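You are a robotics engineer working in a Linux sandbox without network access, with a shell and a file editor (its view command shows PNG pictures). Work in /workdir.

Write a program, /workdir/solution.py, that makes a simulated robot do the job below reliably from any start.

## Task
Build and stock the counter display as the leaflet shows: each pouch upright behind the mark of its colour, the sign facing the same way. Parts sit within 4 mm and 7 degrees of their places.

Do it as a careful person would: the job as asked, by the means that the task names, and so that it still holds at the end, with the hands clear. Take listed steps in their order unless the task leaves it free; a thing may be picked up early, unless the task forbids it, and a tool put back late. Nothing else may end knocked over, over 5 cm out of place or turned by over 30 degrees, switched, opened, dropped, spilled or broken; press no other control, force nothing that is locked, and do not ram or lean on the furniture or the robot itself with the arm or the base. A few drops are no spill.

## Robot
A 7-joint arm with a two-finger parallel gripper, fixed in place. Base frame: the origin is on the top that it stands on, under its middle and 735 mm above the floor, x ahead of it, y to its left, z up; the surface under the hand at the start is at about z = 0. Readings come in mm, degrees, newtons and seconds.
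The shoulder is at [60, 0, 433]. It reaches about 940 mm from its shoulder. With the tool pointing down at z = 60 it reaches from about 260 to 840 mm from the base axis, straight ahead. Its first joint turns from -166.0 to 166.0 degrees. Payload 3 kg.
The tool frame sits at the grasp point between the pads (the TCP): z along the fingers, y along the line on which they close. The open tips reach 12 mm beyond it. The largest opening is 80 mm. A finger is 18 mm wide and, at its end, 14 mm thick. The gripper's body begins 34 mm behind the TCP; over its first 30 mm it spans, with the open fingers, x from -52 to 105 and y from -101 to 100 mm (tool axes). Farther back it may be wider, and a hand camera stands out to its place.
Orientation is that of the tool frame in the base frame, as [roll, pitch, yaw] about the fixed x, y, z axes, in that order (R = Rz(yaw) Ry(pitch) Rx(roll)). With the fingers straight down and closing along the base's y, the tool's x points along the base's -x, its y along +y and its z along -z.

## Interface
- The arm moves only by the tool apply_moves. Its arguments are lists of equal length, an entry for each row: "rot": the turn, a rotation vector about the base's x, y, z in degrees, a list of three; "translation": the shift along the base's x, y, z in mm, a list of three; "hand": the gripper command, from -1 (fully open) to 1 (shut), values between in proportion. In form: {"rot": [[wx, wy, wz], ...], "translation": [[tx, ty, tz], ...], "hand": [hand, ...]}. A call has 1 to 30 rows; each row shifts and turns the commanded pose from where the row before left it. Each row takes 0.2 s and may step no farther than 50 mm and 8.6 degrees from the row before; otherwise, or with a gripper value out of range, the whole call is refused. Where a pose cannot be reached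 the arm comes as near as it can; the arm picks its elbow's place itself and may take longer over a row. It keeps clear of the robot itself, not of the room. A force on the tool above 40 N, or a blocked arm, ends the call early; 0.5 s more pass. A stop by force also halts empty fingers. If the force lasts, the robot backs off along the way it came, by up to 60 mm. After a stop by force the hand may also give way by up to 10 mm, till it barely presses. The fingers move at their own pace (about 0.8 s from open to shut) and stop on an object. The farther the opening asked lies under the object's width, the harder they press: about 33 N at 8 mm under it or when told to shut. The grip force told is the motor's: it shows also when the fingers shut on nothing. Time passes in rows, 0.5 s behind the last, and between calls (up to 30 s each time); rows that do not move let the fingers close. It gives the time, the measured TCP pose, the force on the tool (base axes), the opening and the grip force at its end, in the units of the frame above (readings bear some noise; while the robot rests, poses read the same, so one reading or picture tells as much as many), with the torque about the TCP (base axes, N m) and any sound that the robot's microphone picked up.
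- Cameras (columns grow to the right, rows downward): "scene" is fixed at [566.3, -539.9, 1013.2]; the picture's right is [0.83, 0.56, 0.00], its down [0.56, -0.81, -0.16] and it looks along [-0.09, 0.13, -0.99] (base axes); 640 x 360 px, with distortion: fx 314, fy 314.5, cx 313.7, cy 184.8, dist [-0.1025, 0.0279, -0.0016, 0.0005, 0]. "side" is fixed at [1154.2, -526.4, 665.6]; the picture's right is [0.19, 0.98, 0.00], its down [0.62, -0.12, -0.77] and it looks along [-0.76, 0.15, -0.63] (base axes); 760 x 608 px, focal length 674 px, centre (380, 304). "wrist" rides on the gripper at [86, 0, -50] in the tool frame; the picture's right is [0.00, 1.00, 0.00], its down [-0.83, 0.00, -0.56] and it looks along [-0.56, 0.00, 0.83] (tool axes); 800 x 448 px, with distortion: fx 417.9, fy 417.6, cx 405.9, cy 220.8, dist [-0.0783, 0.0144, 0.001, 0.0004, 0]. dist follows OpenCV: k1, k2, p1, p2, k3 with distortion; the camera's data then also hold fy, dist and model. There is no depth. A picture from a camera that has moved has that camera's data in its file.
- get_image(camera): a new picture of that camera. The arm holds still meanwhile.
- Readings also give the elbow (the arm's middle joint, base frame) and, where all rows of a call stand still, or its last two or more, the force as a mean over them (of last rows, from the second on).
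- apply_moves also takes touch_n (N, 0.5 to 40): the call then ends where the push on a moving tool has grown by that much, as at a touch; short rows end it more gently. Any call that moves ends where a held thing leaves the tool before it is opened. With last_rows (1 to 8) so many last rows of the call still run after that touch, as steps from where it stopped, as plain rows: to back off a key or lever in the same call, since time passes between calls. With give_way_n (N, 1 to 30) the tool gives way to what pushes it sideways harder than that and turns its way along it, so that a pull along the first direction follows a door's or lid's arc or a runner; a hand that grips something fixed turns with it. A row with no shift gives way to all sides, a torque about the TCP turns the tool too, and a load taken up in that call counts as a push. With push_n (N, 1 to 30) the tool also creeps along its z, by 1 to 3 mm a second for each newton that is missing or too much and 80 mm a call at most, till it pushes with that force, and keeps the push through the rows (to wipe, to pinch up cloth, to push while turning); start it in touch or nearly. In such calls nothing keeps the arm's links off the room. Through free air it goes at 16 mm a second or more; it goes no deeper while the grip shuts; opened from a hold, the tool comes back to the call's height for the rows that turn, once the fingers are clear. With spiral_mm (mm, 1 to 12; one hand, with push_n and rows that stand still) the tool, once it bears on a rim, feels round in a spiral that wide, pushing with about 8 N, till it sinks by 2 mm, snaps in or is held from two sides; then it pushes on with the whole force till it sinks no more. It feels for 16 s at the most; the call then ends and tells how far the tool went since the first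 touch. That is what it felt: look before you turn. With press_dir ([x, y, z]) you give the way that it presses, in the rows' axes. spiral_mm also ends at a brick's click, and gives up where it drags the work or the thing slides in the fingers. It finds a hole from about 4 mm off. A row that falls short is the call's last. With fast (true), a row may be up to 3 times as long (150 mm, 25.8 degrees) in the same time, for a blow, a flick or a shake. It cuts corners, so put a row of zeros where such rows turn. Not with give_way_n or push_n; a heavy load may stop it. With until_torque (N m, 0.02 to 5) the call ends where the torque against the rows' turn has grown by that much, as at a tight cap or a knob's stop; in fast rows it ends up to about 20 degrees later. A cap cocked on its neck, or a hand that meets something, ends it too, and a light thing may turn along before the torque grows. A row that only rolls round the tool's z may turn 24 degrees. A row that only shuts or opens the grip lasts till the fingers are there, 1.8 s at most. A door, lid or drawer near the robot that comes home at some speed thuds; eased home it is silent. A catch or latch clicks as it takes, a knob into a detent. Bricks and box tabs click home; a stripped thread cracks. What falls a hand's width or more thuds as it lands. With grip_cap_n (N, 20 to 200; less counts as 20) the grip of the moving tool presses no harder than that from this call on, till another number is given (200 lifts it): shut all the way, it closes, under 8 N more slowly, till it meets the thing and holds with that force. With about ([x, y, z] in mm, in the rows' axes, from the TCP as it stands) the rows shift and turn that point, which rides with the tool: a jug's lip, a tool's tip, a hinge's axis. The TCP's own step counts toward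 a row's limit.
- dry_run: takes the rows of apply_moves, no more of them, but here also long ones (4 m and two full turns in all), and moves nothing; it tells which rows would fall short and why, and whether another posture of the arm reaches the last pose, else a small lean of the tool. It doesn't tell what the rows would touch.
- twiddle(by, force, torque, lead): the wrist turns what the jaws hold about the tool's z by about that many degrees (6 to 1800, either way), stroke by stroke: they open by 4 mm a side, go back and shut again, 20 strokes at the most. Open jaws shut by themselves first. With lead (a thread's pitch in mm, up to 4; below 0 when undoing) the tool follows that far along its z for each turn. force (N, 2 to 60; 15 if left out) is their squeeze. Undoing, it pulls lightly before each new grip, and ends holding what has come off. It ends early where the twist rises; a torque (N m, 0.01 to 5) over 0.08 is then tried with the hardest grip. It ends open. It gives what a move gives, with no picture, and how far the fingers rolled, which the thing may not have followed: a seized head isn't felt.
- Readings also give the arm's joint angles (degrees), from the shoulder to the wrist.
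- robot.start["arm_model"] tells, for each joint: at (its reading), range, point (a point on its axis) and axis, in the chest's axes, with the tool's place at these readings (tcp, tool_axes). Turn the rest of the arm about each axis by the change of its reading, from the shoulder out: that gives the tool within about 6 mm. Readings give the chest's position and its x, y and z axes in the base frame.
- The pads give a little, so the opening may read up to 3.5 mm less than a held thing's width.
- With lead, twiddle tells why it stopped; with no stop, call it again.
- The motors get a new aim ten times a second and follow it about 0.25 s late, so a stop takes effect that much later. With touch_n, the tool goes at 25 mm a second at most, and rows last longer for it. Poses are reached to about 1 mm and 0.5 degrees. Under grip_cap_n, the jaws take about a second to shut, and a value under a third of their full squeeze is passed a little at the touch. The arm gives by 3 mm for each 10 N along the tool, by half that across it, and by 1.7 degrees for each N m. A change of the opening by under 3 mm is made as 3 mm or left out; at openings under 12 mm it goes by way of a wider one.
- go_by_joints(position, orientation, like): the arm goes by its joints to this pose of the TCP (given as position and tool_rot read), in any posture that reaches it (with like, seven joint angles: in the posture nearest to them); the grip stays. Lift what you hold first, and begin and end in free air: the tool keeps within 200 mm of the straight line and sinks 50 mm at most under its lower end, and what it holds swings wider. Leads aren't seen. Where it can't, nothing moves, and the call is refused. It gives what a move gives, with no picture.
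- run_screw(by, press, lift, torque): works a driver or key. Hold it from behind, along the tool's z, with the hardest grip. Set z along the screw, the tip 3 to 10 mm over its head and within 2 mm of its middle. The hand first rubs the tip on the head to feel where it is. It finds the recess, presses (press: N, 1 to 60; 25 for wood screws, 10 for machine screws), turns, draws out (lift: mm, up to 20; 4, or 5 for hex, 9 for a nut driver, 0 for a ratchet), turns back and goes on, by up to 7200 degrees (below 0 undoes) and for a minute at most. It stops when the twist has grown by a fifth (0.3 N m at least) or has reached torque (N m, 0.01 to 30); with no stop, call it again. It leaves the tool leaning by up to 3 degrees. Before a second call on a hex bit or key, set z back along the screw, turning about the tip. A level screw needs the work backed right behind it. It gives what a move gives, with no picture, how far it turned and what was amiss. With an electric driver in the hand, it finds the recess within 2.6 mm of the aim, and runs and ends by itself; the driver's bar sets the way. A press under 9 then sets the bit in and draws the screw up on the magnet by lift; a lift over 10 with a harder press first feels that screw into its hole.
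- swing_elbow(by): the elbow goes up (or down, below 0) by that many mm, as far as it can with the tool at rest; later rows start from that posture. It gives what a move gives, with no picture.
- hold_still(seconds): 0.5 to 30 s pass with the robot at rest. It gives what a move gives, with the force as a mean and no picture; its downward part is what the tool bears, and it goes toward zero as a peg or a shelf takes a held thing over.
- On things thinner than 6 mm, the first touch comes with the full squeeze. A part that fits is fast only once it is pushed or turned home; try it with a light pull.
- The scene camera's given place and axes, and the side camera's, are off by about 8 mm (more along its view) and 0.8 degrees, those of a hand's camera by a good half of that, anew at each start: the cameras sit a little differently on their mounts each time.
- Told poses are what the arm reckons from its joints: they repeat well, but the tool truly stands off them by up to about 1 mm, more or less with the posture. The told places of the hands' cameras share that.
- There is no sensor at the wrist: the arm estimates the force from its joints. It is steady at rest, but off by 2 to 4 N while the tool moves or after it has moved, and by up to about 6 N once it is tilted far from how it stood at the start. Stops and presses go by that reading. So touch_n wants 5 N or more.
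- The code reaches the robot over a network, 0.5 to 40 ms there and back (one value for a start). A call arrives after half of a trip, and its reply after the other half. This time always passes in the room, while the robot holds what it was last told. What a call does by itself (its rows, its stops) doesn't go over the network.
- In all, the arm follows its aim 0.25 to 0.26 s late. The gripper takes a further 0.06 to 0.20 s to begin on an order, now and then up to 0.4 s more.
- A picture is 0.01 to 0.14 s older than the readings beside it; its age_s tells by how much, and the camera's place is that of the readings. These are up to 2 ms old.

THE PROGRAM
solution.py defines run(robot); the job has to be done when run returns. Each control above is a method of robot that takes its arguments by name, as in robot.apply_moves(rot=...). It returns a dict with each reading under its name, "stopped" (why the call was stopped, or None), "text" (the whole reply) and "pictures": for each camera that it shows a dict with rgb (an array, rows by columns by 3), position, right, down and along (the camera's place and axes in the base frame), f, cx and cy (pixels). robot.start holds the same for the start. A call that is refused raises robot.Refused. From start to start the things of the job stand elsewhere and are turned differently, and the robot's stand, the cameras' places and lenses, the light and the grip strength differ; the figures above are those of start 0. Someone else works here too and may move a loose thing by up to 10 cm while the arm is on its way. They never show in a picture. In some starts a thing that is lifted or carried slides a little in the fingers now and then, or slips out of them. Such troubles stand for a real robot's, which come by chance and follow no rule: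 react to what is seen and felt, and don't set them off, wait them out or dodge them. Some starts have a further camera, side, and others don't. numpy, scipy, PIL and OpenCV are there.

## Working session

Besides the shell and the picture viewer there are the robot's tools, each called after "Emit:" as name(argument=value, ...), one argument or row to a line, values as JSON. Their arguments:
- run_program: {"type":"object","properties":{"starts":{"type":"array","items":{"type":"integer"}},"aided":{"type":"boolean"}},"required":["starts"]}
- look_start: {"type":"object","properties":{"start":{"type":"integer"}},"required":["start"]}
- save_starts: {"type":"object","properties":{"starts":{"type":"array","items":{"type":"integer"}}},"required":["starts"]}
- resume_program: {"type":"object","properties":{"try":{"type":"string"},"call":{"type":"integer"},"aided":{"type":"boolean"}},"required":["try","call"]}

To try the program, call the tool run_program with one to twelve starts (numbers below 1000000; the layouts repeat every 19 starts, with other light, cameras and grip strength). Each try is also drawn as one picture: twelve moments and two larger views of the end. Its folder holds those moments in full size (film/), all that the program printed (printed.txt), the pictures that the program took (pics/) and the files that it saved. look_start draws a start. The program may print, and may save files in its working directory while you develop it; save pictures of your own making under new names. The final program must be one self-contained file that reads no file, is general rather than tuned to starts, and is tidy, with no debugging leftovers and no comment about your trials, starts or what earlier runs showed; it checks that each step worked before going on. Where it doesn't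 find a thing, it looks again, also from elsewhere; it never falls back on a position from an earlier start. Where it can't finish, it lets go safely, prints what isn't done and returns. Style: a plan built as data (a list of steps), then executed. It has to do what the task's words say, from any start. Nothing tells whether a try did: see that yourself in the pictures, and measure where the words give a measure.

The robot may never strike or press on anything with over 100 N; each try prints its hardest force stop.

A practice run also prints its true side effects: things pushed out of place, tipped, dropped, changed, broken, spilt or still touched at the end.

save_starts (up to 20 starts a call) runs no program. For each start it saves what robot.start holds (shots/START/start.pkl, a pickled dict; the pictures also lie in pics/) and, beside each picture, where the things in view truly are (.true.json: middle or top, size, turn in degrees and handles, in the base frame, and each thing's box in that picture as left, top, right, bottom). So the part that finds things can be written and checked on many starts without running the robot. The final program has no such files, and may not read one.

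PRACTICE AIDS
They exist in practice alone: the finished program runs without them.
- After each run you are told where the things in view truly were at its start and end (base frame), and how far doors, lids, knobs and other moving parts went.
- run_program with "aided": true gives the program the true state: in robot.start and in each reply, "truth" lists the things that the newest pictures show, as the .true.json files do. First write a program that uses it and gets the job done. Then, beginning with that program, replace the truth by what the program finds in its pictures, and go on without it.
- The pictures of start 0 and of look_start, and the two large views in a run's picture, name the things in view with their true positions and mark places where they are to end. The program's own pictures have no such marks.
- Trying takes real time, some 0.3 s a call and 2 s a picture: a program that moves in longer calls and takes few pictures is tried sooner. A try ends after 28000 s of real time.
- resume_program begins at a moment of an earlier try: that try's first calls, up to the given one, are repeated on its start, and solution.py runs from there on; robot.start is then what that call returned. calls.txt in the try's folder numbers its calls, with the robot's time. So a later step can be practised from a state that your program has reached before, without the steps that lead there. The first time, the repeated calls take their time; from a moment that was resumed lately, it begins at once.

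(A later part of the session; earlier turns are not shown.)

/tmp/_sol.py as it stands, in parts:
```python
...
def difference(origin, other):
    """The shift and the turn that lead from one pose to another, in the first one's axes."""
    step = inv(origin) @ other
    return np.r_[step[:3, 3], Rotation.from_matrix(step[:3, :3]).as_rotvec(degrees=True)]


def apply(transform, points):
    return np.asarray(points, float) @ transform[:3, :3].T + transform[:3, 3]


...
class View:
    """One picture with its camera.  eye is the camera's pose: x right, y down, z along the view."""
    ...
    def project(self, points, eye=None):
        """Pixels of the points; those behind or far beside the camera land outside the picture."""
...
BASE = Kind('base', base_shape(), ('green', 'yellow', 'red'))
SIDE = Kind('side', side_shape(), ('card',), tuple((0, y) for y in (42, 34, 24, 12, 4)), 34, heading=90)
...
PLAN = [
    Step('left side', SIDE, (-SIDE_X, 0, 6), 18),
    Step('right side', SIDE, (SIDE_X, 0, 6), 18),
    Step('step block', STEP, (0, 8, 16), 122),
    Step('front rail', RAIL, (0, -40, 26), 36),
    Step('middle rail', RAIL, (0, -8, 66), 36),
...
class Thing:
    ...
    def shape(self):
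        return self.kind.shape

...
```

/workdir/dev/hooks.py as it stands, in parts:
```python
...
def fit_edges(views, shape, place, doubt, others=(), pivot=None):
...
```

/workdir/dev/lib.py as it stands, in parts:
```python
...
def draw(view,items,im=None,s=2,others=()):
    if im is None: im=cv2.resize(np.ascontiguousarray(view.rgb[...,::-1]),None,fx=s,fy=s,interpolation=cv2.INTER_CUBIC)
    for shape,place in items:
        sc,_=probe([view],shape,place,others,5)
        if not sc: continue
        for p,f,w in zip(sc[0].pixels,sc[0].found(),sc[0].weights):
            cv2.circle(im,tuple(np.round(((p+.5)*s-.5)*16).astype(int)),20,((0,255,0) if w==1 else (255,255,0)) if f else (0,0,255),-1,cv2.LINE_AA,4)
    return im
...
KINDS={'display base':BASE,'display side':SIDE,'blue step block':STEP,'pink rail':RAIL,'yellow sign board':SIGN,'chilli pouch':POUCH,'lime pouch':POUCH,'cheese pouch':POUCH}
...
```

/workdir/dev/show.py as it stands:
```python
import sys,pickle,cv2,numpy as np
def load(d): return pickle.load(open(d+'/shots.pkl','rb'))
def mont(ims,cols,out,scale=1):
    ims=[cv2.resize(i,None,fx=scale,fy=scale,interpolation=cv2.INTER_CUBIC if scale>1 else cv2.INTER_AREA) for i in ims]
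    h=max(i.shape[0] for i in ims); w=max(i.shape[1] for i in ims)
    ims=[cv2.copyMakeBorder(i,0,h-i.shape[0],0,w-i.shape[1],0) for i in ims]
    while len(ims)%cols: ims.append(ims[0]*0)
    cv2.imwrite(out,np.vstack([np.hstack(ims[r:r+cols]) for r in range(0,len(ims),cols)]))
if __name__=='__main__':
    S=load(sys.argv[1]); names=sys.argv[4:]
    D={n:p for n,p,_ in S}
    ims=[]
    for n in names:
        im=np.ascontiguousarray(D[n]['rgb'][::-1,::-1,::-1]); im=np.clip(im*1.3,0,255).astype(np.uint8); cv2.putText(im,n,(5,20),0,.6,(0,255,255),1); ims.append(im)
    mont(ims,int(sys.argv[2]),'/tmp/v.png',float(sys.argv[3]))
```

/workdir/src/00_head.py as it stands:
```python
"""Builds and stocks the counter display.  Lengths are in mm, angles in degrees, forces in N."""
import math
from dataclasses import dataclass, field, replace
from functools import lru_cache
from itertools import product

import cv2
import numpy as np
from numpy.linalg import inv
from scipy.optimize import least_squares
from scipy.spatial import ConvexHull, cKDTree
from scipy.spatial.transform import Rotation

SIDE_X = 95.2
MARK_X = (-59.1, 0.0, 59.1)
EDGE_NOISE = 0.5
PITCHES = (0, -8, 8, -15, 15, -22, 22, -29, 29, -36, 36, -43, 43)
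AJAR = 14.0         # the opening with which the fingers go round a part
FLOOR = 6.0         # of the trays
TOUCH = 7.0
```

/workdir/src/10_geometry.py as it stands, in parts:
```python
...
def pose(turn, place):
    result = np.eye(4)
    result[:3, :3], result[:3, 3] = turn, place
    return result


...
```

Emit:
run_program(
  starts=[4],
  aided=true,
)

```text
start 4: the program ran to its end; ended at 124 s after 91 calls; force stops 0; side effects: cd side0 is still touched; picture: runs/006_start4/film.png
truly, at the start (base frame, mm): display base middle [401.0, 373.0, 12.0], turned 98.0 degrees; display side middle [707.0, 257.0, 90.0], turned 180.0 degrees; display side middle [617.0, 257.0, 90.0], turned 180.0 degrees; blue step block middle [66.0, 490.0, 37.0], turned -178.0 degrees; pink rail middle [658.0, 470.0, 24.0], turned 180.0 degrees; pink rail middle [658.0, 430.0, 24.0], turned 180.0 degrees; pink rail middle [658.0, 390.0, 24.0], turned 180.0 degrees; yellow sign board middle [658.0, 350.0, 40.0], turned 180.0 degrees; chilli pouch middle [149.0, 430.0, 52.0], turned -178.0 degrees; lime pouch middle [69.0, 427.0, 52.0], turned -178.0 degrees; cheese pouch middle [-11.0, 424.0, 52.0], turned -178.0 degrees; cheese pouch middle [152.0, 350.0, 52.0], turned -178.0 degrees; chilli pouch middle [72.0, 347.0, 52.0], turned -178.0 degrees; lime pouch middle [-8.0, 344.0, 52.0], turned -178.0 degrees; pouch tray middle [70.0, 382.0, 13.0], turned -178.0 degrees
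truly, at the end (base frame, mm): display base middle [401.0, 373.0, 12.0], turned 98.0 degrees; display side middle [413.0, 278.0, 108.0], turned 98.0 degrees; display side middle [617.0, 257.0, 90.0], turned 180.0 degrees; blue step block middle [66.0, 490.0, 37.0], turned -178.0 degrees; pink rail middle [658.0, 470.0, 24.0], turned 180.0 degrees; pink rail middle [658.0, 430.0, 24.0], turned 180.0 degrees; pink rail middle [658.0, 390.0, 24.0], turned 180.0 degrees; yellow sign board middle [658.0, 350.0, 40.0], turned 180.0 degrees; chilli pouch middle [149.0, 430.0, 52.0], turned -178.0 degrees; lime pouch middle [69.0, 427.0, 52.0], turned -178.0 degrees; cheese pouch middle [-11.0, 424.0, 52.0], turned -178.0 degrees; cheese pouch middle [152.0, 350.0, 52.0], turned -178.0 degrees; chilli pouch middle [72.0, 347.0, 52.0], turned -178.0 degrees; lime pouch middle [-8.0, 344.0, 52.0], turned -178.0 degrees; counter display leaflet middle [421.0, 40.0, 133.0], turned 178.0 degrees; display parts tray middle [658.0, 345.0, 13.0], turned 180.0 degrees
04  0.08  0.08] s=0.96 n=114 sd=[0.78 0.1  2.18 0.07 0.5  0.09]
[68] t=101.2 seat left side
    fit measure_grip ['side'] v[19] d=[-0.12  0.02 -0.26 -0.03  0.06 -0.09] s=0.95 n=111 sd=[0.72 0.09 2.13 0.06 0.47 0.1 ]
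    fit fit ['base'] v[19] d=[ 0.2   0.75 -0.53  0.16 -0.11  0.08] s=0.96 n=386 sd=[0.07 0.09 0.24 0.13 0.13 0.05]
    fit measure_grip ['side'] v[20] d=[-0.31  0.02 -0.06 -0.02  0.17 -0.  ] s=0.98 n=111 sd=[0.72 0.09 2.17 0.06 0.47 0.09]
    fit fit ['base'] v[20] d=[ 0.2  -0.57  0.29 -0.09  0.01 -0.02] s=0.90 n=449 sd=[0.07 0.07 0.11 0.06 0.07 0.04]
    fit measure_grip ['side'] v[21] d=[ 0.1  -0.02  0.26 -0.03 -0.04 -0.11] s=0.92 n=107 sd=[0.79 0.1  2.21 0.07 0.51 0.11]
    fit fit ['base'] v[21] d=[-0.01 -0.11  0.15 -0.03  0.03  0.02] s=0.95 n=421 sd=[0.07 0.07 0.11 0.06 0.06 0.04]
    fit measure_grip ['side'] v[22] d=[-0.09  0.05 -0.26  0.05  0.05  0.03] s=0.98 n=111 sd=[0.71 0.09 2.14 0.06 0.47 0.09]
    fit fit ['base'] v[22] d=[ 0.03  0.18 -0.12 -0.   -0.02  0.  ] s=0.95 n=434 sd=[0.07 0.07 0.11 0.06 0.06 0.04]
    fit measure_grip ['side'] v[23] d=[-0.11 -0.01  0.01 -0.    0.13  0.06] s=0.96 n=111 sd=[0.69 0.09 2.14 0.06 0.47 0.09]
    fit fit ['base'] v[23] d=[-0.38 -0.12  0.08  0.07 -0.09  0.07] s=0.96 n=450 sd=[0.07 0.07 0.12 0.06 0.06 0.04]
    fit measure_grip ['side'] v[24] d=[ 0.04 -0.03 -0.01 -0.05 -0.06 -0.07] s=0.92 n=105 sd=[0.8  0.1  2.21 0.07 0.51 0.1 ]
    fit fit ['base'] v[24] d=[ 0.3  -0.02  0.01 -0.09  0.11 -0.13] s=0.96 n=421 sd=[0.06 0.07 0.12 0.06 0.07 0.04]
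  [91] apply_moves t=123.8 p=[372.6, 271.9, 170.5] F=[0.9, 1.4, 0.3] o=5.8 j=[40, 12, 1, 153, 1, 15, 33] stop=stopped in row 3: the force on the tool changed by as much as was asked; the commanded pose now lies on the row's line, as far along as the tool got []
Traceback (most recent call last):
  File "solution.py", line 1081, in run
    job.run()
    ~~~~~~~^^
  File "solution.py", line 996, in run
    self.seat(step, grasp)
    ~~~~~~~~~^^^^^^^^^^^^^
  File "solution.py", line 1066, in wrapped
    r = f(self, *a, **k)
  File "solution.py", line 969, in seat
    self.move(goal, pace=2, touch_n=TOUCH)
    ~~~~~~~~~^^^^^^^^^^^^^^^^^^^^^^^^^^^^^
  File "solution.py", line 854, in move
    raise Trouble(f'a move was stopped: {stopped}')
<run_path>.Trouble: a move was stopped: stopped in row 3: the force on the tool changed by as much as was asked; the commanded pose now lies on the row's line, as far along as the tool got

END calls 91 pics 25 time 123.8 cpu 15
```

```bash
cd /workdir; head -30 runs/006_start4/printed.txt | cut -c1-220; cat > dev/shots.py <<'E'
"""python3 dev/shots.py RUN cols scale overlay(0/1) n n n ... -> /tmp/v.png"""
import sys; sys.path.insert(0,'/workdir/dev')
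from lib import *
BYNAME={k.name:k for k in KINDS.values()}
def shots(run):
    d=glob.glob(f'/workdir/runs/{int(run):03d}_*')[0]
    return pickle.load(open(d+'/shots.pkl','rb'))
def view_of(s,mount=None):
    p=dict(s['pic']); p['rgb']=np.ascontiguousarray(cv2.imdecode(p['rgb'],1)[...,::-1]); v=View(p)
    v.tool,v.opening=s['tool'],s['opening']
    if s['cam']=='wrist': v.eye=v.told@(s['mount'] if mount is None else mount)
    return v
def things_of(s):
    return [Thing(BYNAME[n],p,c,st and [x for x in PLAN if x.name==st][0]) for n,p,c,st in s['things']]
def held_of(s):
    return s['held'] and Thing(BYNAME[s['held'][0]],s['tool']@inv(s['held'][1]),s['held'][2])
def tile(ims,cols):
    h=max(i.shape[0] for i in ims); w=max(i.shape[1] for i in ims)
    ims=[np.pad(i,((0,h-i.shape[0]),(0,w-i.shape[1]),(0,0))) for i in ims]
    while len(ims)%cols: ims.append(ims[0]*0)
    return np.vstack([np.hstack(ims[i:i+cols]) for i in range(0,len(ims),cols)])
if __name__=='__main__':
    S=shots(sys.argv[1]); cols=int(sys.argv[2]); sc=float(sys.argv[3]); ims=[]
    if len(sys.argv)==5:
        for i,s in enumerate(S): print(i,s['call'],s['cam'],s['stack'],s['held'] and s['held'][0])
        sys.exit()
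    for n in map(int,sys.argv[5:]):
        s=S[n]; v=view_of(s); im=cv2.resize(np.ascontiguousarray(v.rgb[...,::-1]),None,fx=sc,fy=sc,interpolation=cv2.INTER_CUBIC if sc>1 else cv2.INTER_AREA)
        if sys.argv[4]=='1':
            T=things_of(s)+([held_of(s)] if s['held'] else [])
            for t in T: im=draw(v,[(t.shape,t.pose)],im,sc,[o for o in T if o is not t])
        cv2.putText(im,str(n),(4,18),0,.6,(255,255,255),2); ims.append(im)
    cv2.imwrite('/tmp/v.png',tile(ims,cols))
E
python3 dev/shots.py 6 2 1.2 1 17 18 19 24
```

```text
mount [-7.93  0.58 -3.76 -0.39  0.44  0.44] quality 0.9996724737277397 base [399.64 373.02  -0.05   0.07   0.08  97.87]
    fit fit ['side'] v[10, 11, 12] d=[ 1.06  0.65 -0.52  0.04 -0.08 -0.16] s=0.86 n=593 sd=[0.05 0.06 0.13 0.06 0.06 0.09]
    fit fit ['side'] v[10, 11, 12] d=[ 1.32  0.18 -0.33  0.05 -0.15 -0.27] s=0.87 n=659 sd=[0.04 0.05 0.14 0.06 0.05 0.08]
    fit fit ['rail'] v[10, 11, 12] d=[ 1.25 -0.17 -0.2  -0.56 -0.05 -0.31] s=0.93 n=637 sd=[0.18 0.08 0.18 0.13 0.14 0.06]
    fit fit ['rail'] v[10, 11, 12] d=[ 1.58  0.01  0.06 -0.37 -0.07 -0.3 ] s=0.93 n=615 sd=[0.18 0.07 0.18 0.13 0.14 0.06]
    fit fit ['rail'] v[10, 11, 12] d=[ 1.53  0.1  -0.06 -0.15 -0.12 -0.28] s=0.93 n=481 sd=[0.21 0.08 0.2  0.17 0.15 0.06]
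    fit fit ['sign'] v[10, 11, 12] d=[ 2.02  0.21  0.26  0.06 -0.22 -0.24] s=0.97 n=558 sd=[0.13 0.05 0.15 0.08 0.12 0.04]
    fit fit ['step block'] v[13, 14, 15] d=[ 0.88 -0.33  0.03  0.22 -0.04  0.25] s=0.90 n=872 sd=[0.07 0.03 0.1  0.07 0.1  0.03]
    fit fit ['pouch'] v[13, 14, 15] d=[ 1.39 -1.42 -0.59  0.03 -0.   -0.06] s=0.53 n=138 sd=[0.23 0.17 0.51 0.29 0.29 0.56]
    fit fit ['pouch'] v[13, 14, 15] d=[ 1.62 -0.9  -1.4  -0.01 -0.01 -0.29] s=0.67 n=138 sd=[0.23 0.17 0.52 0.29 0.29 0.48]
    fit fit ['pouch'] v[13, 14, 15] d=[ 0.53 -0.19  0.3  -0.    0.01 -0.09] s=0.65 n=138 sd=[0.34 0.16 0.43 0.29 0.29 0.51]
    fit fit ['pouch'] v[13, 14, 15] d=[ 1.1  -0.07 -0.12  0.01  0.02  0.34] s=0.70 n=144 sd=[0.24 0.17 0.46 0.28 0.29 0.47]
    fit fit ['pouch'] v[13, 14, 15] d=[ 0.5   0.29  0.82 -0.07  0.05  1.1 ] s=0.72 n=142 sd=[0.25 0.18 0.35 0.28 0.29 0.51]
    fit fit ['pouch'] v[13, 14, 15] d=[ 0.61  0.61  0.7  -0.07  0.03  0.49] s=0.66 n=143 sd=[0.27 0.19 0.36 0.28 0.29 0.54]
[51] t=76.2 select left side
    grasp [  0.  42. 146.] z [-0. -0. -1.] x [ 0.  1. -0.] lean 0 cost 0.3 at [705.82 256.29   5.48] seat [-95.2   0.    6. ] cpu 3.5
[51] t=76.2 take
    fit fit ['side'] v[16] d=[ 0.13 -0.26  0.58  0.04 -0.09 -0.17] s=0.88 n=230 sd=[0.11 0.1  0.35 0.07 0.1  0.15]
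    fit fit ['side'] v[16, 17] d=[-0.18  0.13  0.64  0.09  0.07  0.04] s=0.88 n=357 sd=[0.05 0.06 0.14 0.06 0.04 0.06]
    fit measure_grip ['side'] v[18] d=[ 1.32  0.69 -0.1   0.04  0.08  0.08] s=0.96 n=114 sd=[0.78 0.1  2.18 0.07 0.5  0.09]
[68] t=101.2 seat left side
    fit measure_grip ['side'] v[19] d=[-0.12  0.02 -0.26 -0.03  0.06 -0.09] s=0.95 n=111 sd=[0.72 0.09 2.13 0.06 0.47 0.1 ]
    fit fit ['base'] v[19] d=[ 0.2   0.75 -0.53  0.16 -0.11  0.08] s=0.96 n=386 sd=[0.07 0.09 0.24 0.13 0.13 0.05]
    fit measure_grip ['side'] v[20] d=[-0.31  0.02 -0.06 -0.02  0.17 -0.  ] s=0.98 n=111 sd=[0.72 0.09 2.17 0.06 0.47 0.09]
    fit fit ['base'] v[20] d=[ 0.2  -0.57  0.29 -0.09  0.01 -0.02] s=0.90 n=449 sd=[0.07 0.07 0.11 0.06 0.07 0.04]
    fit measure_grip ['side'] v[21] d=[ 0.1  -0.02  0.26 -0.03 -0.04 -0.11] s=0.92 n=107 sd=[0.79 0.1  2.21 0.07 0.51 0.11]
    fit fit ['base'] v[21] d=[-0.01 -0.11  0.15 -0.03  0.03  0.02] s=0.95 n=421 sd=[0.07 0.07 0.11 0.06 0.06 0.04]
    fit measure_grip ['side'] v[22] d=[-0.09  0.05 -0.26  0.05  0.05  0.03] s=0.98 n=111 sd=[0.71 0.09 2.14 0.06 0.47 0.09]
    fit fit ['base'] v[22] d=[ 0.03  0.18 -0.12 -0.   -0.02  0.  ] s=0.95 n=434 sd=[0.07 0.07 0.11 0.06 0.06 0.04]
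    fit measure_grip ['side'] v[23] d=[-0.11 -0.01  0.01 -0.    0.13  0.06] s=0.96 n=111 sd=[0.69 0.09 2.14 0.06 0.47 0.09]
```

View /tmp/v.png

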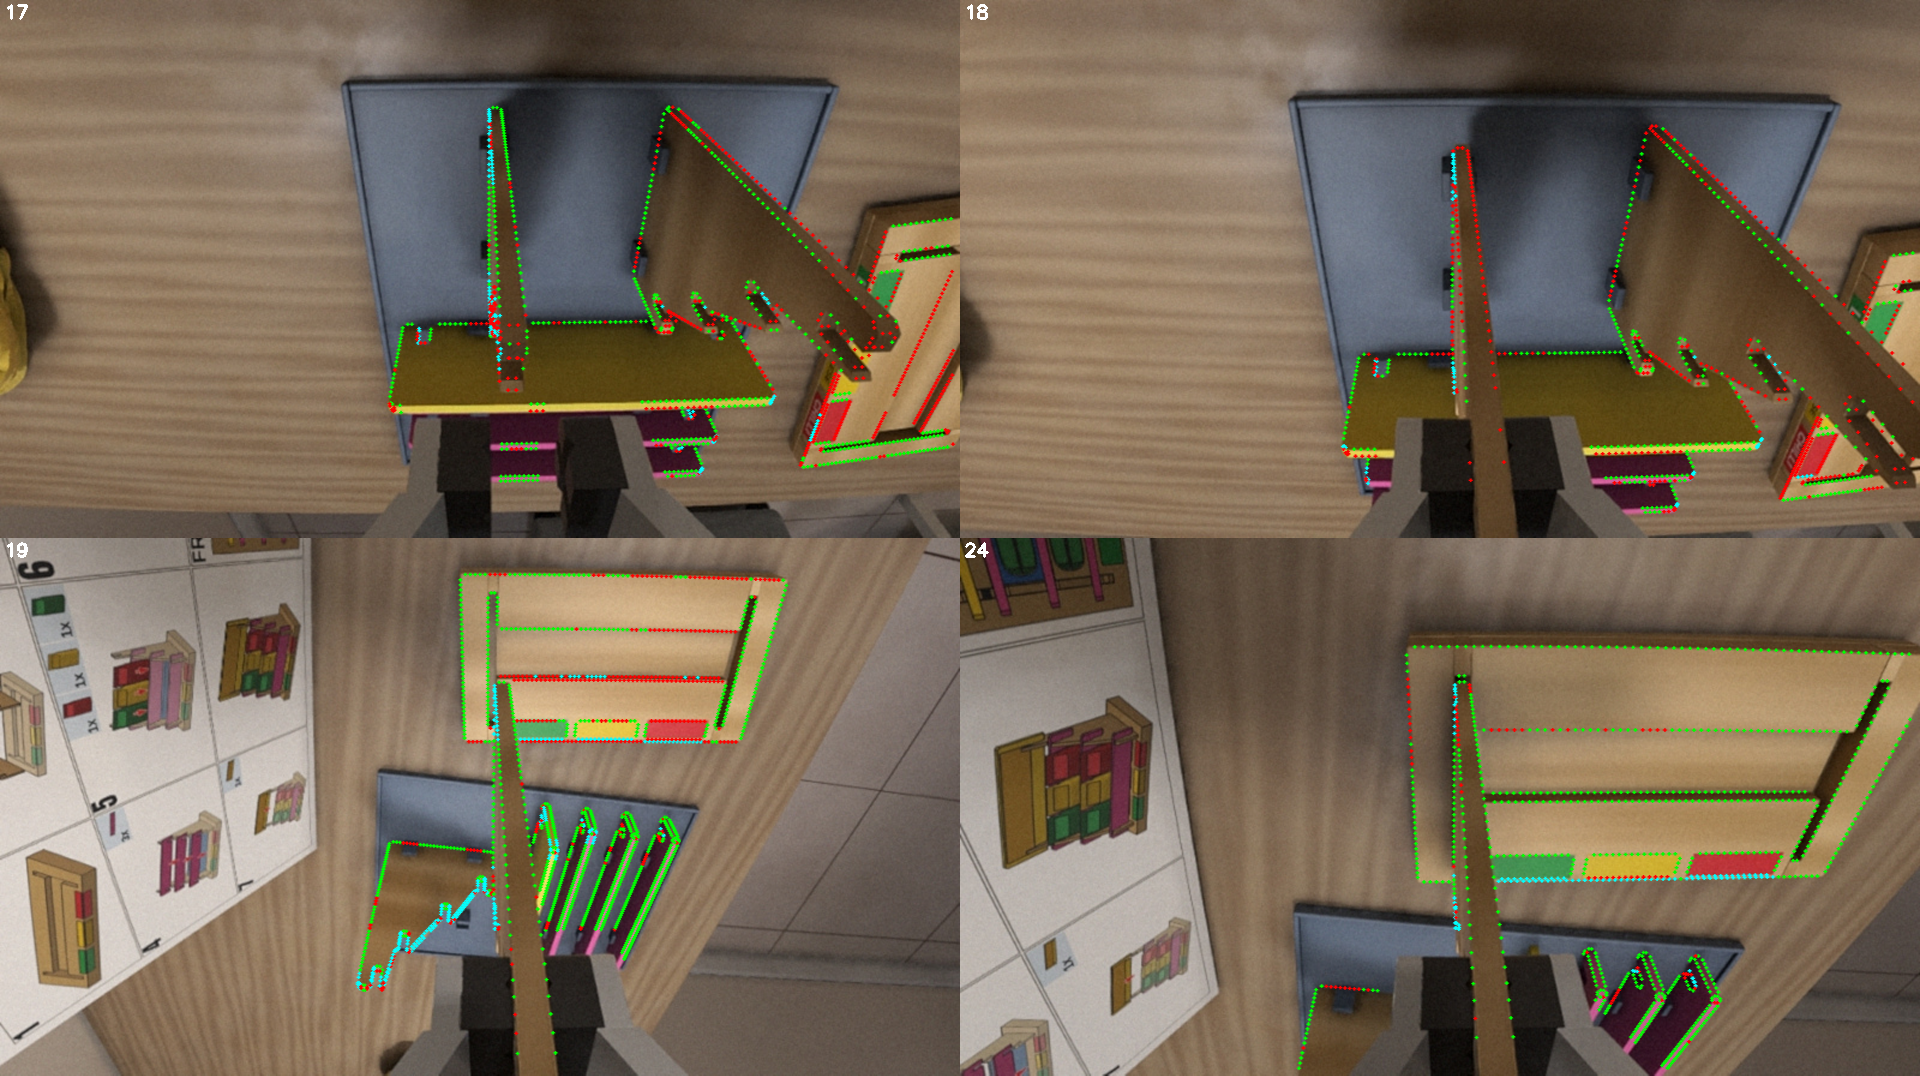

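```bash
cd /workdir; cat > /tmp/g.py <<'E'
import sys; sys.path.insert(0,'/workdir/dev')
from shots import *
S=shots(6); ims=[]
for n,(x,y,w,h) in ((24,(385,85,70,70)),(23,(385,85,70,70)),(18,(385,90,70,70))):
    v=view_of(S[n]); ims.append(cv2.resize(np.ascontiguousarray(v.rgb[y:y+h,x:x+w,::-1]),None,fx=8,fy=8,interpolation=cv2.INTER_CUBIC))
cv2.imwrite('/tmp/v.png',tile(ims,3))
E
python3 /tmp/g.py; ls runs/006_start4/film runs/006_start4/pics | head -50
```

```text
runs/006_start4/film:
00_0s.png
01_7s.png
02_13s.png
03_25s.png
04_36s.png
05_50s.png
06_65s.png
07_76s.png
08_87s.png
09_100s.png
10_114s.png
11_124s.png

runs/006_start4/pics:
000_scene.json
000_scene.png
000_side.json
000_side.png
000_wrist.json
000_wrist.png
002_scene.json
002_scene.png
006_wrist.json
006_wrist.png
010_wrist.json
010_wrist.png
011_scene.json
011_scene.png
016_wrist.json
016_wrist.png
022_wrist.json
022_wrist.png
025_wrist.json
025_wrist.png
029_wrist.json
029_wrist.png
035_wrist.json
035_wrist.png
040_wrist.json
040_wrist.png
044_wrist.json
044_wrist.png
047_wrist.json
047_wrist.png
051_wrist.json
051_wrist.png
055_wrist.json
055_wrist.png
059_wrist.json
```

View /tmp/v.png

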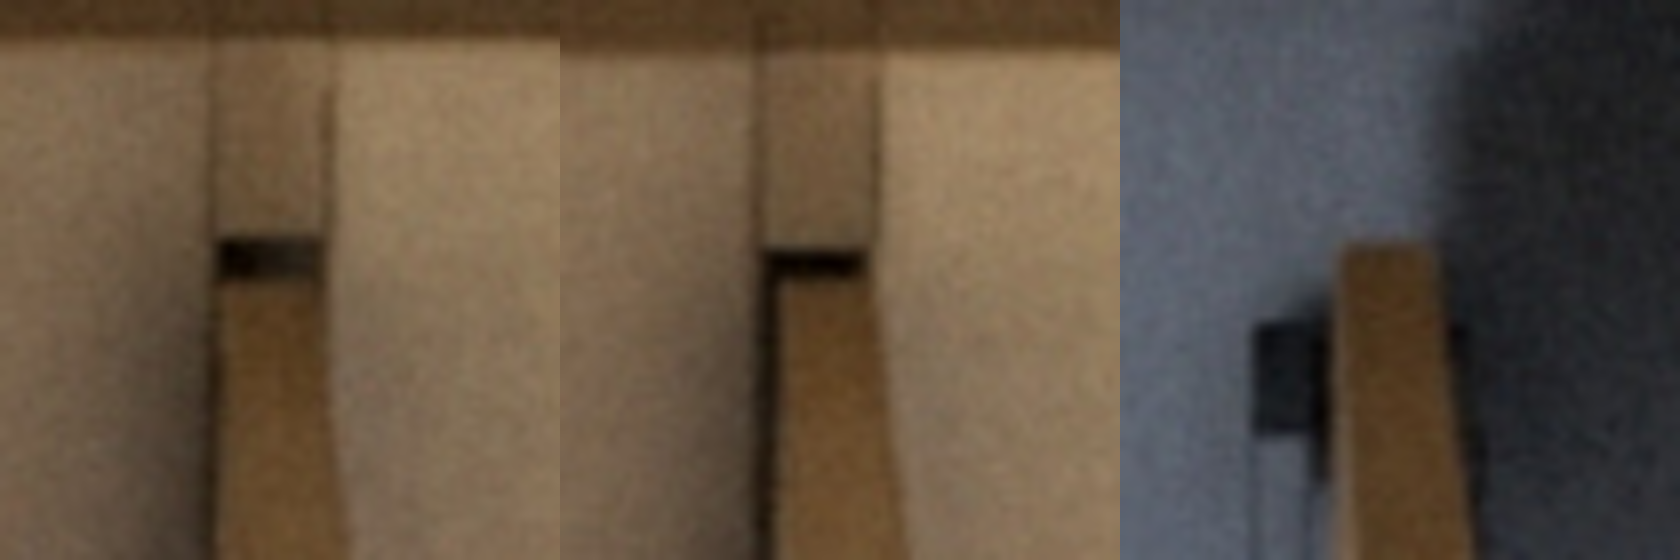

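View /workdir/runs/006_start4/film.png

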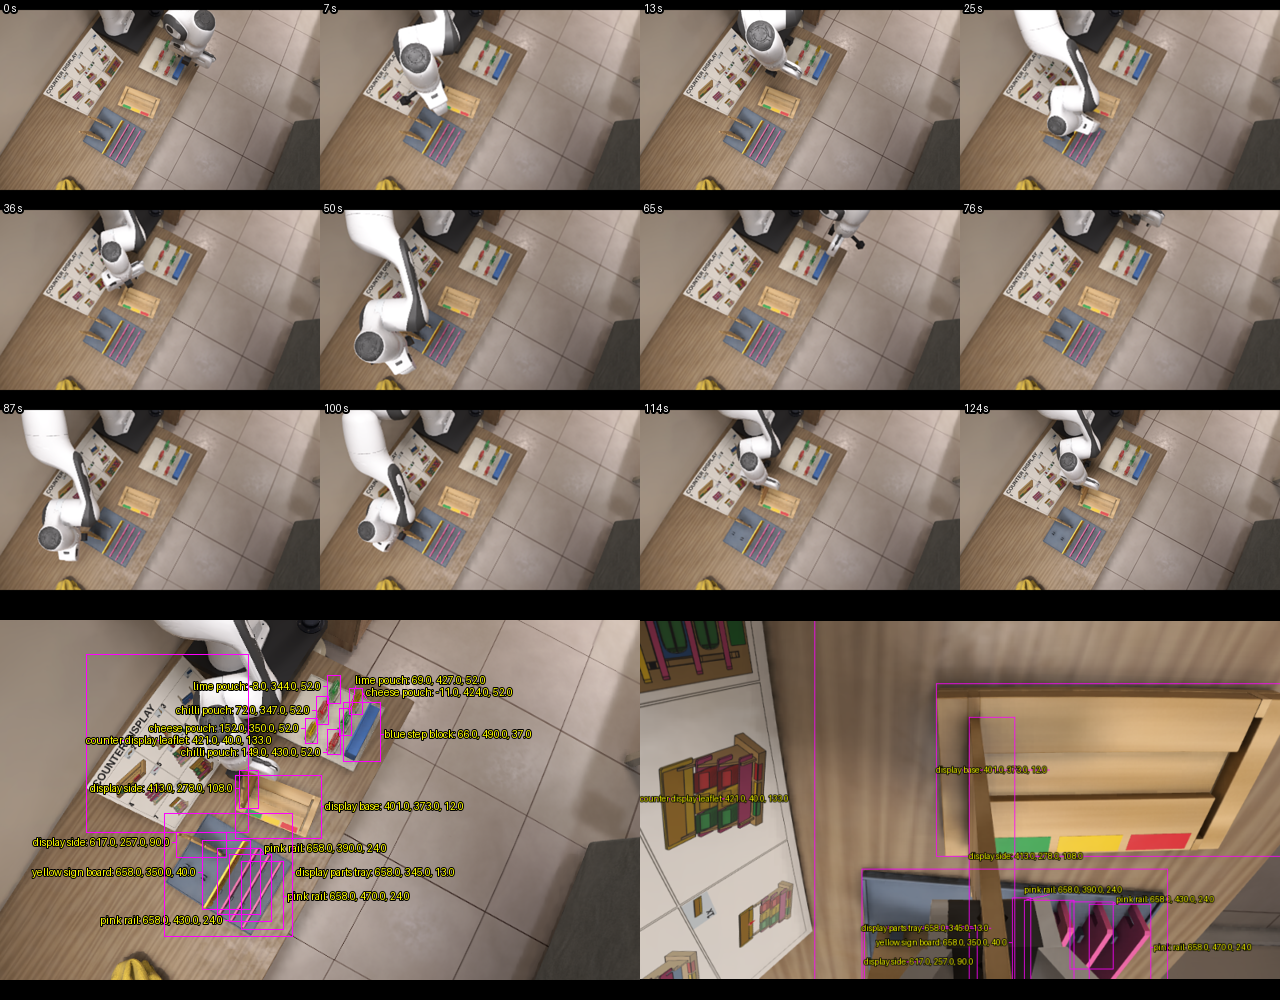

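```bash
cd /workdir; cat > /tmp/g.py <<'E'
import sys; sys.path.insert(0,'/workdir/dev')
from shots import *
S=shots(6); ims=[]
for n in range(20,25):
    p=S[n]['pic']; print(n,{k:p[k] for k in ('position','right','down','along','age_s')})
    v=view_of(S[n]); base=things_of(S[n])[0]; h=held_of(S[n])
    T=things_of(S[n]); base=[t for t in T if t.kind is BASE][0]
    f=fit_edges([v],BASE.shape,base.pose,(1.5,1.5,.6,.3,.3,.7),[t for t in T if t is not base]+[h])
    g=fit_edges([v],SIDE.shape,h.pose,(1.5,.4,2.5,.5,2.5,.4),T,S[n]['held'][1])
    print('   ',difference(f.pose,g.pose), difference(np.eye(4),f.pose))
for n in (16,18,19,10,11,12):
    v=view_of(S[n]); sd=[t for t in things_of(S[n]) if t.kind is SIDE][-1]
    for y in (53,-53):
        c=v.project(apply(sd.pose,[[0,y,0]]))[0].round().astype(int)
        ims.append(cv2.resize(cv2.getRectSubPix(np.ascontiguousarray(v.rgb[...,::-1]),(40,40),tuple(map(float,c))),None,fx=7,fy=7,interpolation=cv2.INTER_CUBIC))
cv2.imwrite('/tmp/v.png',np.clip(tile(ims,6)*1.6,0,255).astype(np.uint8))
E
python3 /tmp/g.py
```

```text
20 {'position': array([285.7, 261.7, 222.9]), 'right': array([-0.14,  0.99, -0.  ]), 'down': array([0.82, 0.12, 0.56]), 'along': array([ 0.56,  0.08, -0.83]), 'age_s': 0.039}
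    [-94.75   0.49  27.32   0.08   0.17   0.15] [399.39 373.4   -0.27   0.21   0.06  97.92]
21 {'position': array([286.3, 260.7, 223.9]), 'right': array([-0.14,  0.99, -0.  ]), 'down': array([0.82, 0.12, 0.56]), 'along': array([ 0.56,  0.08, -0.83]), 'age_s': 0.051}
    [-95.67   0.22  27.88   0.08   0.1    0.25] [399.51 373.42  -0.14   0.16   0.07  97.94]
22 {'position': array([286.3, 261. , 223.9]), 'right': array([-0.13,  0.99,  0.01]), 'down': array([0.82, 0.1 , 0.56]), 'along': array([ 0.55,  0.08, -0.83]), 'age_s': 0.022}
    [-94.98   0.67  27.87   0.33  -0.29  -0.29] [399.32 373.4   -0.25   0.19   0.05  97.96]
23 {'position': array([285.3, 261.4, 222.7]), 'right': array([-0.14,  0.99,  0.  ]), 'down': array([0.81, 0.11, 0.57]), 'along': array([ 0.56,  0.08, -0.82]), 'age_s': 0.034}
    [-94.27  -0.01  27.99  -0.19   0.16   0.03] [399.48 373.04  -0.17   0.31   0.03  98.03]
24 {'position': array([285.8, 260.5, 223.6]), 'right': array([-0.14,  0.99,  0.  ]), 'down': array([0.81, 0.11, 0.57]), 'along': array([ 0.56,  0.08, -0.82]), 'age_s': 0.035}
    [-95.38  -0.74  28.79  -0.2   -0.03   0.25] [399.48 373.35  -0.17   0.14   0.04  97.89]
```

View /tmp/v.png

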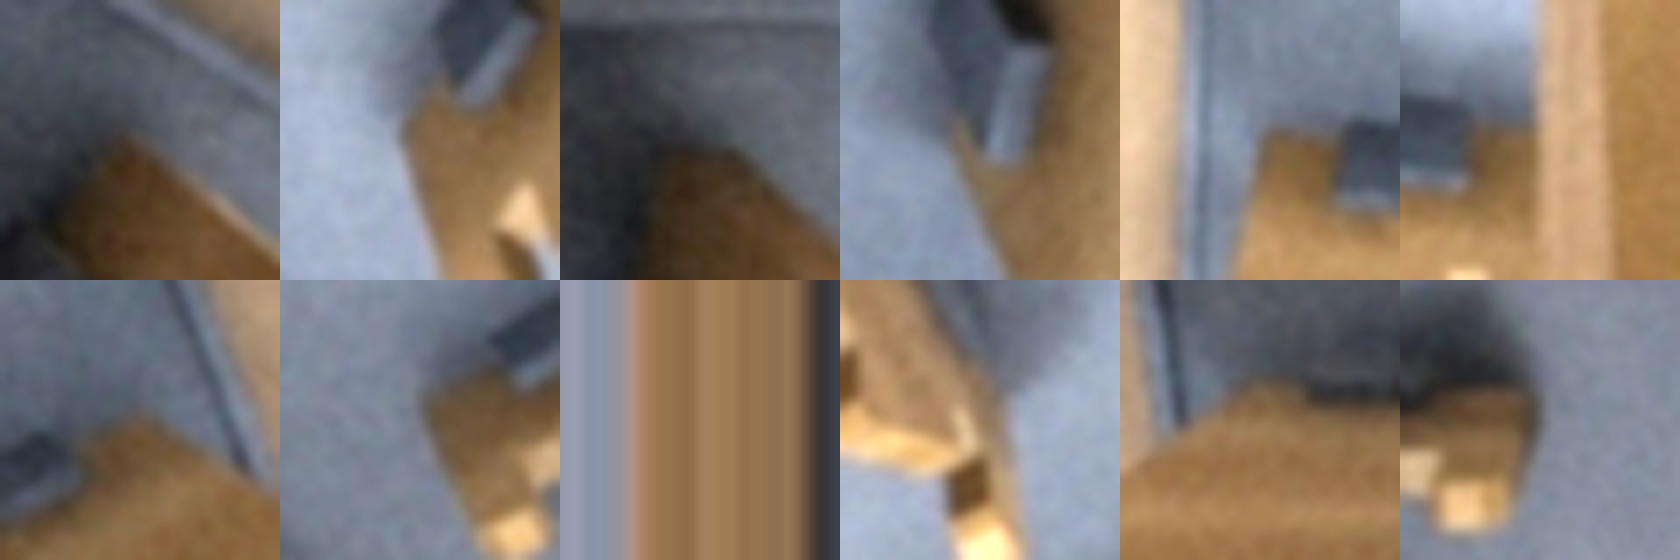

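```bash
cd /workdir; sed -n 68,80p runs/006_start4/calls.txt; cat src/00_head.py src/10_geometry.py src/20_vision.py src/25_kinds.py src/30_arm.py > solution.py; cat >> solution.py <<'E'

np.set_printoptions(precision=2,suppress=True,linewidth=170)
def run(robot):
    def P(r): return pose(Rotation.from_euler('xyz', r['tool_rot'], degrees=True).as_matrix(), r['position'])
    r=robot.hold_still(seconds=0.5); T0=P(r); aim=np.zeros(6)
    def show(tag,r):
        T=P(r); print(tag.ljust(14),'aim',aim,'got',np.r_[(T-T0)[:3,3],Rotation.from_matrix(T[:3,:3]@T0[:3,:3].T).as_rotvec(degrees=True)],'foot',apply(T,(0,0,146))-apply(T0,(0,0,146)),r['joint angles'],r['wrist_force'])
    def mv(t=(0,0,0),w=(0,0,0),n=1,**k):
        aim[:3]+=np.array(t)*n; aim[3:]+=np.array(w)*n
        show('move '+','.join(k),robot.apply_moves(rot=[list(w)]*n,translation=[list(t)]*n,hand=[1]*n,**k))
    mv((0,0,5),n=3); show('rest',robot.hold_still(seconds=0.5)); show('rest',robot.hold_still(seconds=2))
    mv(); mv()
    for i in range(5): mv((0,0.2,0))
    for i in range(5): mv((0,-0.2,0))
    show('rest',robot.hold_still(seconds=2))
    for i in range(4): mv(w=(0.1,0,0))
    for i in range(4): mv(w=(-0.1,0,0))
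    for i in range(3):
        mv((0,0,10)); mv((0,0,-1),n=10)
    for i in range(3):
        mv((0,0,3)); mv((0,0,-1),n=3,touch_n=7)
    for i in range(4): mv((0,0,-1))
E
```

```text
68 101.2 s get_image
69 104.2 s apply_moves
70 107.4 s go_by_joints
71 108.3 s apply_moves
72 109.4 s hold_still
73 109.4 s get_image
74 111.3 s apply_moves
75 112.5 s apply_moves
76 113.5 s hold_still
77 113.5 s get_image
78 114.5 s apply_moves
79 115.6 s hold_still
80 115.6 s get_image
```

Emit:
resume_program(
  try="006_start4",
  call=76,
)

```text
start 4: the program ran to its end; ended at 155 s after 41 calls; force stops 0; side effects: cd side0 is still touched; picture: runs/007_start4/film.png
truly, at the start (base frame, mm): display base middle [401.0, 373.0, 12.0], turned 98.0 degrees; display side middle [707.0, 257.0, 90.0], turned 180.0 degrees; display side middle [617.0, 257.0, 90.0], turned 180.0 degrees; blue step block middle [66.0, 490.0, 37.0], turned -178.0 degrees; pink rail middle [658.0, 470.0, 24.0], turned 180.0 degrees; pink rail middle [658.0, 430.0, 24.0], turned 180.0 degrees; pink rail middle [658.0, 390.0, 24.0], turned 180.0 degrees; yellow sign board middle [658.0, 350.0, 40.0], turned 180.0 degrees; chilli pouch middle [149.0, 430.0, 52.0], turned -178.0 degrees; lime pouch middle [69.0, 427.0, 52.0], turned -178.0 degrees; cheese pouch middle [-11.0, 424.0, 52.0], turned -178.0 degrees; cheese pouch middle [152.0, 350.0, 52.0], turned -178.0 degrees; chilli pouch middle [72.0, 347.0, 52.0], turned -178.0 degrees; lime pouch middle [-8.0, 344.0, 52.0], turned -178.0 degrees; pouch tray middle [70.0, 382.0, 13.0], turned -178.0 degrees
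truly, at the end (base frame, mm): display base middle [401.0, 373.0, 12.0], turned 98.0 degrees; display side middle [413.0, 279.0, 121.0], turned 98.0 degrees; display side middle [617.0, 257.0, 90.0], turned 180.0 degrees; blue step block middle [66.0, 490.0, 37.0], turned -178.0 degrees; pink rail middle [658.0, 470.0, 24.0], turned 180.0 degrees; pink rail middle [658.0, 430.0, 24.0], turned 180.0 degrees; pink rail middle [658.0, 390.0, 24.0], turned 180.0 degrees; yellow sign board middle [658.0, 350.0, 40.0], turned 180.0 degrees; chilli pouch middle [149.0, 430.0, 52.0], turned -178.0 degrees; lime pouch middle [69.0, 427.0, 52.0], turned -178.0 degrees; cheese pouch middle [-11.0, 424.0, 52.0], turned -178.0 degrees; cheese pouch middle [152.0, 350.0, 52.0], turned -178.0 degrees; chilli pouch middle [72.0, 347.0, 52.0], turned -178.0 degrees; lime pouch middle [-8.0, 344.0, 52.0], turned -178.0 degrees; counter display leaflet middle [421.0, 40.0, 133.0], turned 178.0 degrees; display parts tray middle [658.0, 345.0, 13.0], turned 180.0 degrees
 0.] got [-0.3  -0.4  15.6   0.37  0.25 -0.  ] foot [-0.95  0.54 15.6 ] [40.1, 8.2, 1.0, 153.5, 1.0, 18.2, 32.1] [2.5, 1.1, 0.1]
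move           aim [ 0.  0. 25.  0.  0.  0.] got [-0.7  -0.3  24.7   0.37  0.25 -0.  ] foot [-1.35  0.64 24.7 ] [40.0, 6.5, 1.1, 153.7, 1.0, 19.7, 32.1] [1.6, 1.1, 0.7]
move           aim [ 0.  0. 15.  0.  0.  0.] got [-0.1  -0.2  15.5   0.37  0.25 -0.  ] foot [-0.75  0.74 15.5 ] [40.0, 8.3, 1.1, 153.4, 0.9, 18.2, 32.2] [1.6, 1.1, 1.5]
move           aim [ 0.  0. 25.  0.  0.  0.] got [-0.3  -0.3  24.7   0.37  0.25 -0.  ] foot [-0.95  0.64 24.7 ] [39.9, 6.5, 1.2, 153.6, 0.9, 19.8, 32.2] [1.2, 2.1, -1.8]
move           aim [ 0.  0. 15.  0.  0.  0.] got [-0.4   0.1  15.7   0.37  0.25 -0.  ] foot [-1.05  1.04 15.7 ] [39.9, 8.2, 1.2, 153.5, 0.9, 18.2, 32.2] [1.1, 0.2, 0.7]
move           aim [ 0.  0. 18.  0.  0.  0.] got [-0.5  -0.1  17.5   0.37  0.25 -0.  ] foot [-1.15  0.84 17.5 ] [39.9, 7.9, 1.2, 153.5, 0.9, 18.5, 32.2] [0.8, 0.8, 0.4]
move touch_n   aim [ 0.  0. 15.  0.  0.  0.] got [-0.4   0.1  15.4   0.37  0.25 -0.  ] foot [-1.05  1.04 15.4 ] [39.9, 8.3, 1.2, 153.5, 0.9, 18.1, 32.2] [1.7, -0.7, 0.3]
move           aim [ 0.  0. 18.  0.  0.  0.] got [ 0.   -0.7  18.    0.37  0.25 -0.  ] foot [-0.65  0.24 18.  ] [39.8, 7.8, 1.2, 153.6, 0.9, 18.6, 32.1] [1.4, 1.6, -1.1]
move touch_n   aim [ 0.  0. 15.  0.  0.  0.] got [ 0.   -0.9  15.6   0.37  0.25 -0.  ] foot [-0.65  0.04 15.6 ] [39.8, 8.2, 1.2, 153.5, 0.9, 18.2, 32.1] [1.1, 0.5, -0.9]
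move           aim [ 0.  0. 18.  0.  0.  0.] got [-0.2  -1.   18.4   0.37  0.25 -0.  ] foot [-0.85 -0.06 18.4 ] [39.8, 7.7, 1.2, 153.6, 0.9, 18.7, 32.1] [1.4, 1.2, -1.3]
move touch_n   aim [ 0.  0. 15.  0.  0.  0.] got [-0.2  -0.6  15.7   0.37  0.25 -0.  ] foot [-0.85  0.34 15.7 ] [39.8, 8.2, 1.2, 153.5, 0.9, 18.2, 32.1] [0.2, 1.2, 0.6]
move           aim [ 0.  0. 14.  0.  0.  0.] got [-0.1  -0.5  14.6   0.37  0.25 -0.  ] foot [-0.75  0.44 14.6 ] [39.8, 8.4, 1.2, 153.5, 0.9, 18.0, 32.1] [1.5, 1.0, 0.3]
move           aim [ 0.  0. 13.  0.  0.  0.] got [ 0.1  -0.7  13.5   0.37  0.25 -0.  ] foot [-0.55  0.24 13.5 ] [39.8, 8.6, 1.2, 153.4, 0.9, 17.8, 32.1] [1.2, 0.9, 0.7]
move           aim [ 0.  0. 12.  0.  0.  0.] got [ 0.1  -0.6  12.    0.37  0.25 -0.  ] foot [-0.55  0.34 12.  ] [39.8, 8.9, 1.2, 153.4, 0.9, 17.6, 32.1] [0.9, 0.0, 0.3]
move           aim [ 0.  0. 11.  0.  0.  0.] got [-0.1  -0.5  10.9   0.37  0.25 -0.  ] foot [-0.75  0.44 10.9 ] [39.8, 9.1, 1.3, 153.4, 0.9, 17.5, 32.1] [2.1, 0.3, 1.0]
```

```bash
cd /workdir; head -28 runs/007_start4/printed.txt | cut -c1-190
```

```text
move           aim [ 0.  0. 15.  0.  0.  0.] got [-0.1 -0.3 15.7  0.   0.   0. ] foot [-0.1 -0.3 15.7] [40.7, 8.3, 0.4, 153.4, -0.4, 18.4, 33.4] [0.1, 0.3, -1.4]
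rest           aim [ 0.  0. 15.  0.  0.  0.] got [ 0.  -0.2 15.5  0.   0.   0. ] foot [ 0.  -0.2 15.5] [40.7, 8.3, 0.4, 153.3, -0.3, 18.3, 33.4] [0.0, 0.1, -1.4]
rest           aim [ 0.  0. 15.  0.  0.  0.] got [ 0.  -0.2 15.5  0.   0.   0. ] foot [ 0.  -0.2 15.5] [40.7, 8.3, 0.4, 153.3, -0.3, 18.3, 33.4] [0.2, 0.3, -1.6]
move           aim [ 0.  0. 15.  0.  0.  0.] got [ 0.  -0.2 15.5  0.   0.   0. ] foot [ 0.  -0.2 15.5] [40.7, 8.3, 0.4, 153.3, -0.4, 18.3, 33.4] [0.0, 0.3, -1.5]
move           aim [ 0.  0. 15.  0.  0.  0.] got [ 0.  -0.3 15.5  0.   0.   0. ] foot [ 0.  -0.3 15.5] [40.7, 8.3, 0.4, 153.3, -0.3, 18.3, 33.4] [0.1, 0.1, -1.4]
move           aim [ 0.   0.2 15.   0.   0.   0. ] got [ 0.  -0.3 15.5  0.   0.   0. ] foot [ 0.  -0.3 15.5] [40.7, 8.3, 0.4, 153.3, -0.3, 18.3, 33.4] [0.2, 0.2, -1.7]
move           aim [ 0.   0.4 15.   0.   0.   0. ] got [ 0.  -0.2 15.5  0.   0.   0. ] foot [ 0.  -0.2 15.5] [40.7, 8.3, 0.4, 153.3, -0.4, 18.3, 33.4] [0.3, 0.2, -1.5]
move           aim [ 0.   0.6 15.   0.   0.   0. ] got [ 0.  -0.2 15.5  0.   0.   0. ] foot [ 0.  -0.2 15.5] [40.7, 8.3, 0.4, 153.3, -0.4, 18.3, 33.4] [0.2, 0.3, -1.5]
move           aim [ 0.   0.8 15.   0.   0.   0. ] got [ 0.  -0.2 15.5  0.   0.   0. ] foot [ 0.  -0.2 15.5] [40.7, 8.3, 0.4, 153.3, -0.4, 18.3, 33.4] [0.2, 0.3, -1.6]
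move           aim [ 0.  1. 15.  0.  0.  0.] got [-0.7  1.  15.1  0.   0.   0. ] foot [-0.7  1.  15.1] [40.8, 8.4, 0.5, 153.3, -0.4, 18.3, 33.5] [0.4, 0.6, -0.3]
move           aim [ 0.   0.8 15.   0.   0.   0. ] got [-0.7  0.9 15.1  0.   0.   0. ] foot [-0.7  0.9 15.1] [40.7, 8.4, 0.5, 153.3, -0.4, 18.3, 33.5] [0.4, 0.6, -0.5]
move           aim [ 0.   0.6 15.   0.   0.   0. ] got [ 0.2 -0.2 15.1  0.  -0.  -0.1] foot [ 0.2 -0.2 15.1] [40.6, 8.4, 0.5, 153.3, -0.3, 18.3, 33.4] [0.8, 1.0, -0.5]
move           aim [ 0.   0.4 15.   0.   0.   0. ] got [ 0.1 -0.2 15.1  0.   0.   0. ] foot [ 0.1 -0.2 15.1] [40.7, 8.4, 0.4, 153.3, -0.4, 18.3, 33.4] [0.7, 1.0, -0.4]
move           aim [ 0.   0.2 15.   0.   0.   0. ] got [ 0.1 -0.2 15.1  0.   0.   0. ] foot [ 0.1 -0.2 15.1] [40.7, 8.4, 0.4, 153.3, -0.4, 18.3, 33.4] [0.7, 0.7, -0.2]
move           aim [ 0.  0. 15.  0.  0.  0.] got [ 0.1 -0.2 15.1  0.   0.   0. ] foot [ 0.1 -0.2 15.1] [40.7, 8.4, 0.4, 153.3, -0.4, 18.3, 33.4] [0.5, 0.8, -0.1]
rest           aim [ 0.  0. 15.  0.  0.  0.] got [ 0.1 -0.2 15.1  0.   0.   0. ] foot [ 0.1 -0.2 15.1] [40.7, 8.4, 0.4, 153.3, -0.4, 18.3, 33.4] [0.5, 0.7, -0.4]
move           aim [ 0.   0.  15.   0.1  0.   0. ] got [ 0.1 -0.2 15.1  0.   0.   0. ] foot [ 0.1 -0.2 15.1] [40.7, 8.4, 0.4, 153.3, -0.4, 18.3, 33.4] [0.6, 0.8, -0.4]
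move           aim [ 0.   0.  15.   0.2  0.   0. ] got [ 0.1  -0.2  15.    0.37  0.25 -0.1 ] foot [-0.55  0.74 15.  ] [40.2, 8.4, 1.0, 153.4, 1.0, 18.1, 32.1] [0.5, 0.2, 0.8]
move           aim [ 0.   0.  15.   0.3  0.   0. ] got [ 0.2  -0.3  14.9   0.37  0.25 -0.  ] foot [-0.45  0.64 14.9 ] [40.2, 8.4, 1.0, 153.4, 1.0, 18.1, 32.1] [0.5, 0.3, 0.8]
move           aim [ 0.   0.  15.   0.4  0.   0. ] got [ 0.2  -0.3  15.    0.37  0.25 -0.  ] foot [-0.45  0.64 15.  ] [40.2, 8.4, 1.0, 153.4, 1.0, 18.1, 32.1] [0.6, 0.2, 0.7]
move           aim [ 0.   0.  15.   0.3  0.   0. ] got [ 0.2  -0.3  14.9   0.37  0.25 -0.  ] foot [-0.45  0.64 14.9 ] [40.2, 8.4, 1.0, 153.4, 1.0, 18.1, 32.1] [0.3, 0.3, 0.7]
move           aim [ 0.   0.  15.   0.2  0.   0. ] got [ 0.2  -0.3  15.    0.37  0.25 -0.  ] foot [-0.45  0.64 15.  ] [40.2, 8.4, 1.0, 153.4, 1.0, 18.1, 32.1] [0.3, 0.1, 0.6]
move           aim [ 0.   0.  15.   0.1  0.   0. ] got [ 0.2  -0.3  14.9   0.37  0.25 -0.  ] foot [-0.45  0.64 14.9 ] [40.2, 8.4, 1.0, 153.4, 1.0, 18.1, 32.1] [0.2, 0.4, 0.7]
move           aim [ 0.  0. 15.  0.  0.  0.] got [ 0.2  -0.3  15.    0.37  0.25 -0.  ] foot [-0.45  0.64 15.  ] [40.2, 8.4, 1.0, 153.4, 1.0, 18.1, 32.1] [0.4, 0.3, 0.7]
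move           aim [ 0.  0. 25.  0.  0.  0.] got [-0.3  -0.4  25.3   0.37  0.25 -0.  ] foot [-0.95  0.54 25.3 ] [40.1, 6.4, 1.0, 153.7, 1.0, 19.8, 32.1] [1.1, 1.3, -1.1]
move           aim [ 0.  0. 15.  0.  0.  0.] got [-0.3  -0.4  15.6   0.37  0.25 -0.  ] foot [-0.95  0.54 15.6 ] [40.1, 8.2, 1.0, 153.5, 1.0, 18.2, 32.1] [2.5, 1.1, 0.1]
move           aim [ 0.  0. 25.  0.  0.  0.] got [-0.7  -0.3  24.7   0.37  0.25 -0.  ] foot [-1.35  0.64 24.7 ] [40.0, 6.5, 1.1, 153.7, 1.0, 19.7, 32.1] [1.6, 1.1, 0.7]
move           aim [ 0.  0. 15.  0.  0.  0.] got [-0.1  -0.2  15.5   0.37  0.25 -0.  ] foot [-0.75  0.74 15.5 ] [40.0, 8.3, 1.1, 153.4, 0.9, 18.2, 32.2] [1.6, 1.1, 1.5]
```

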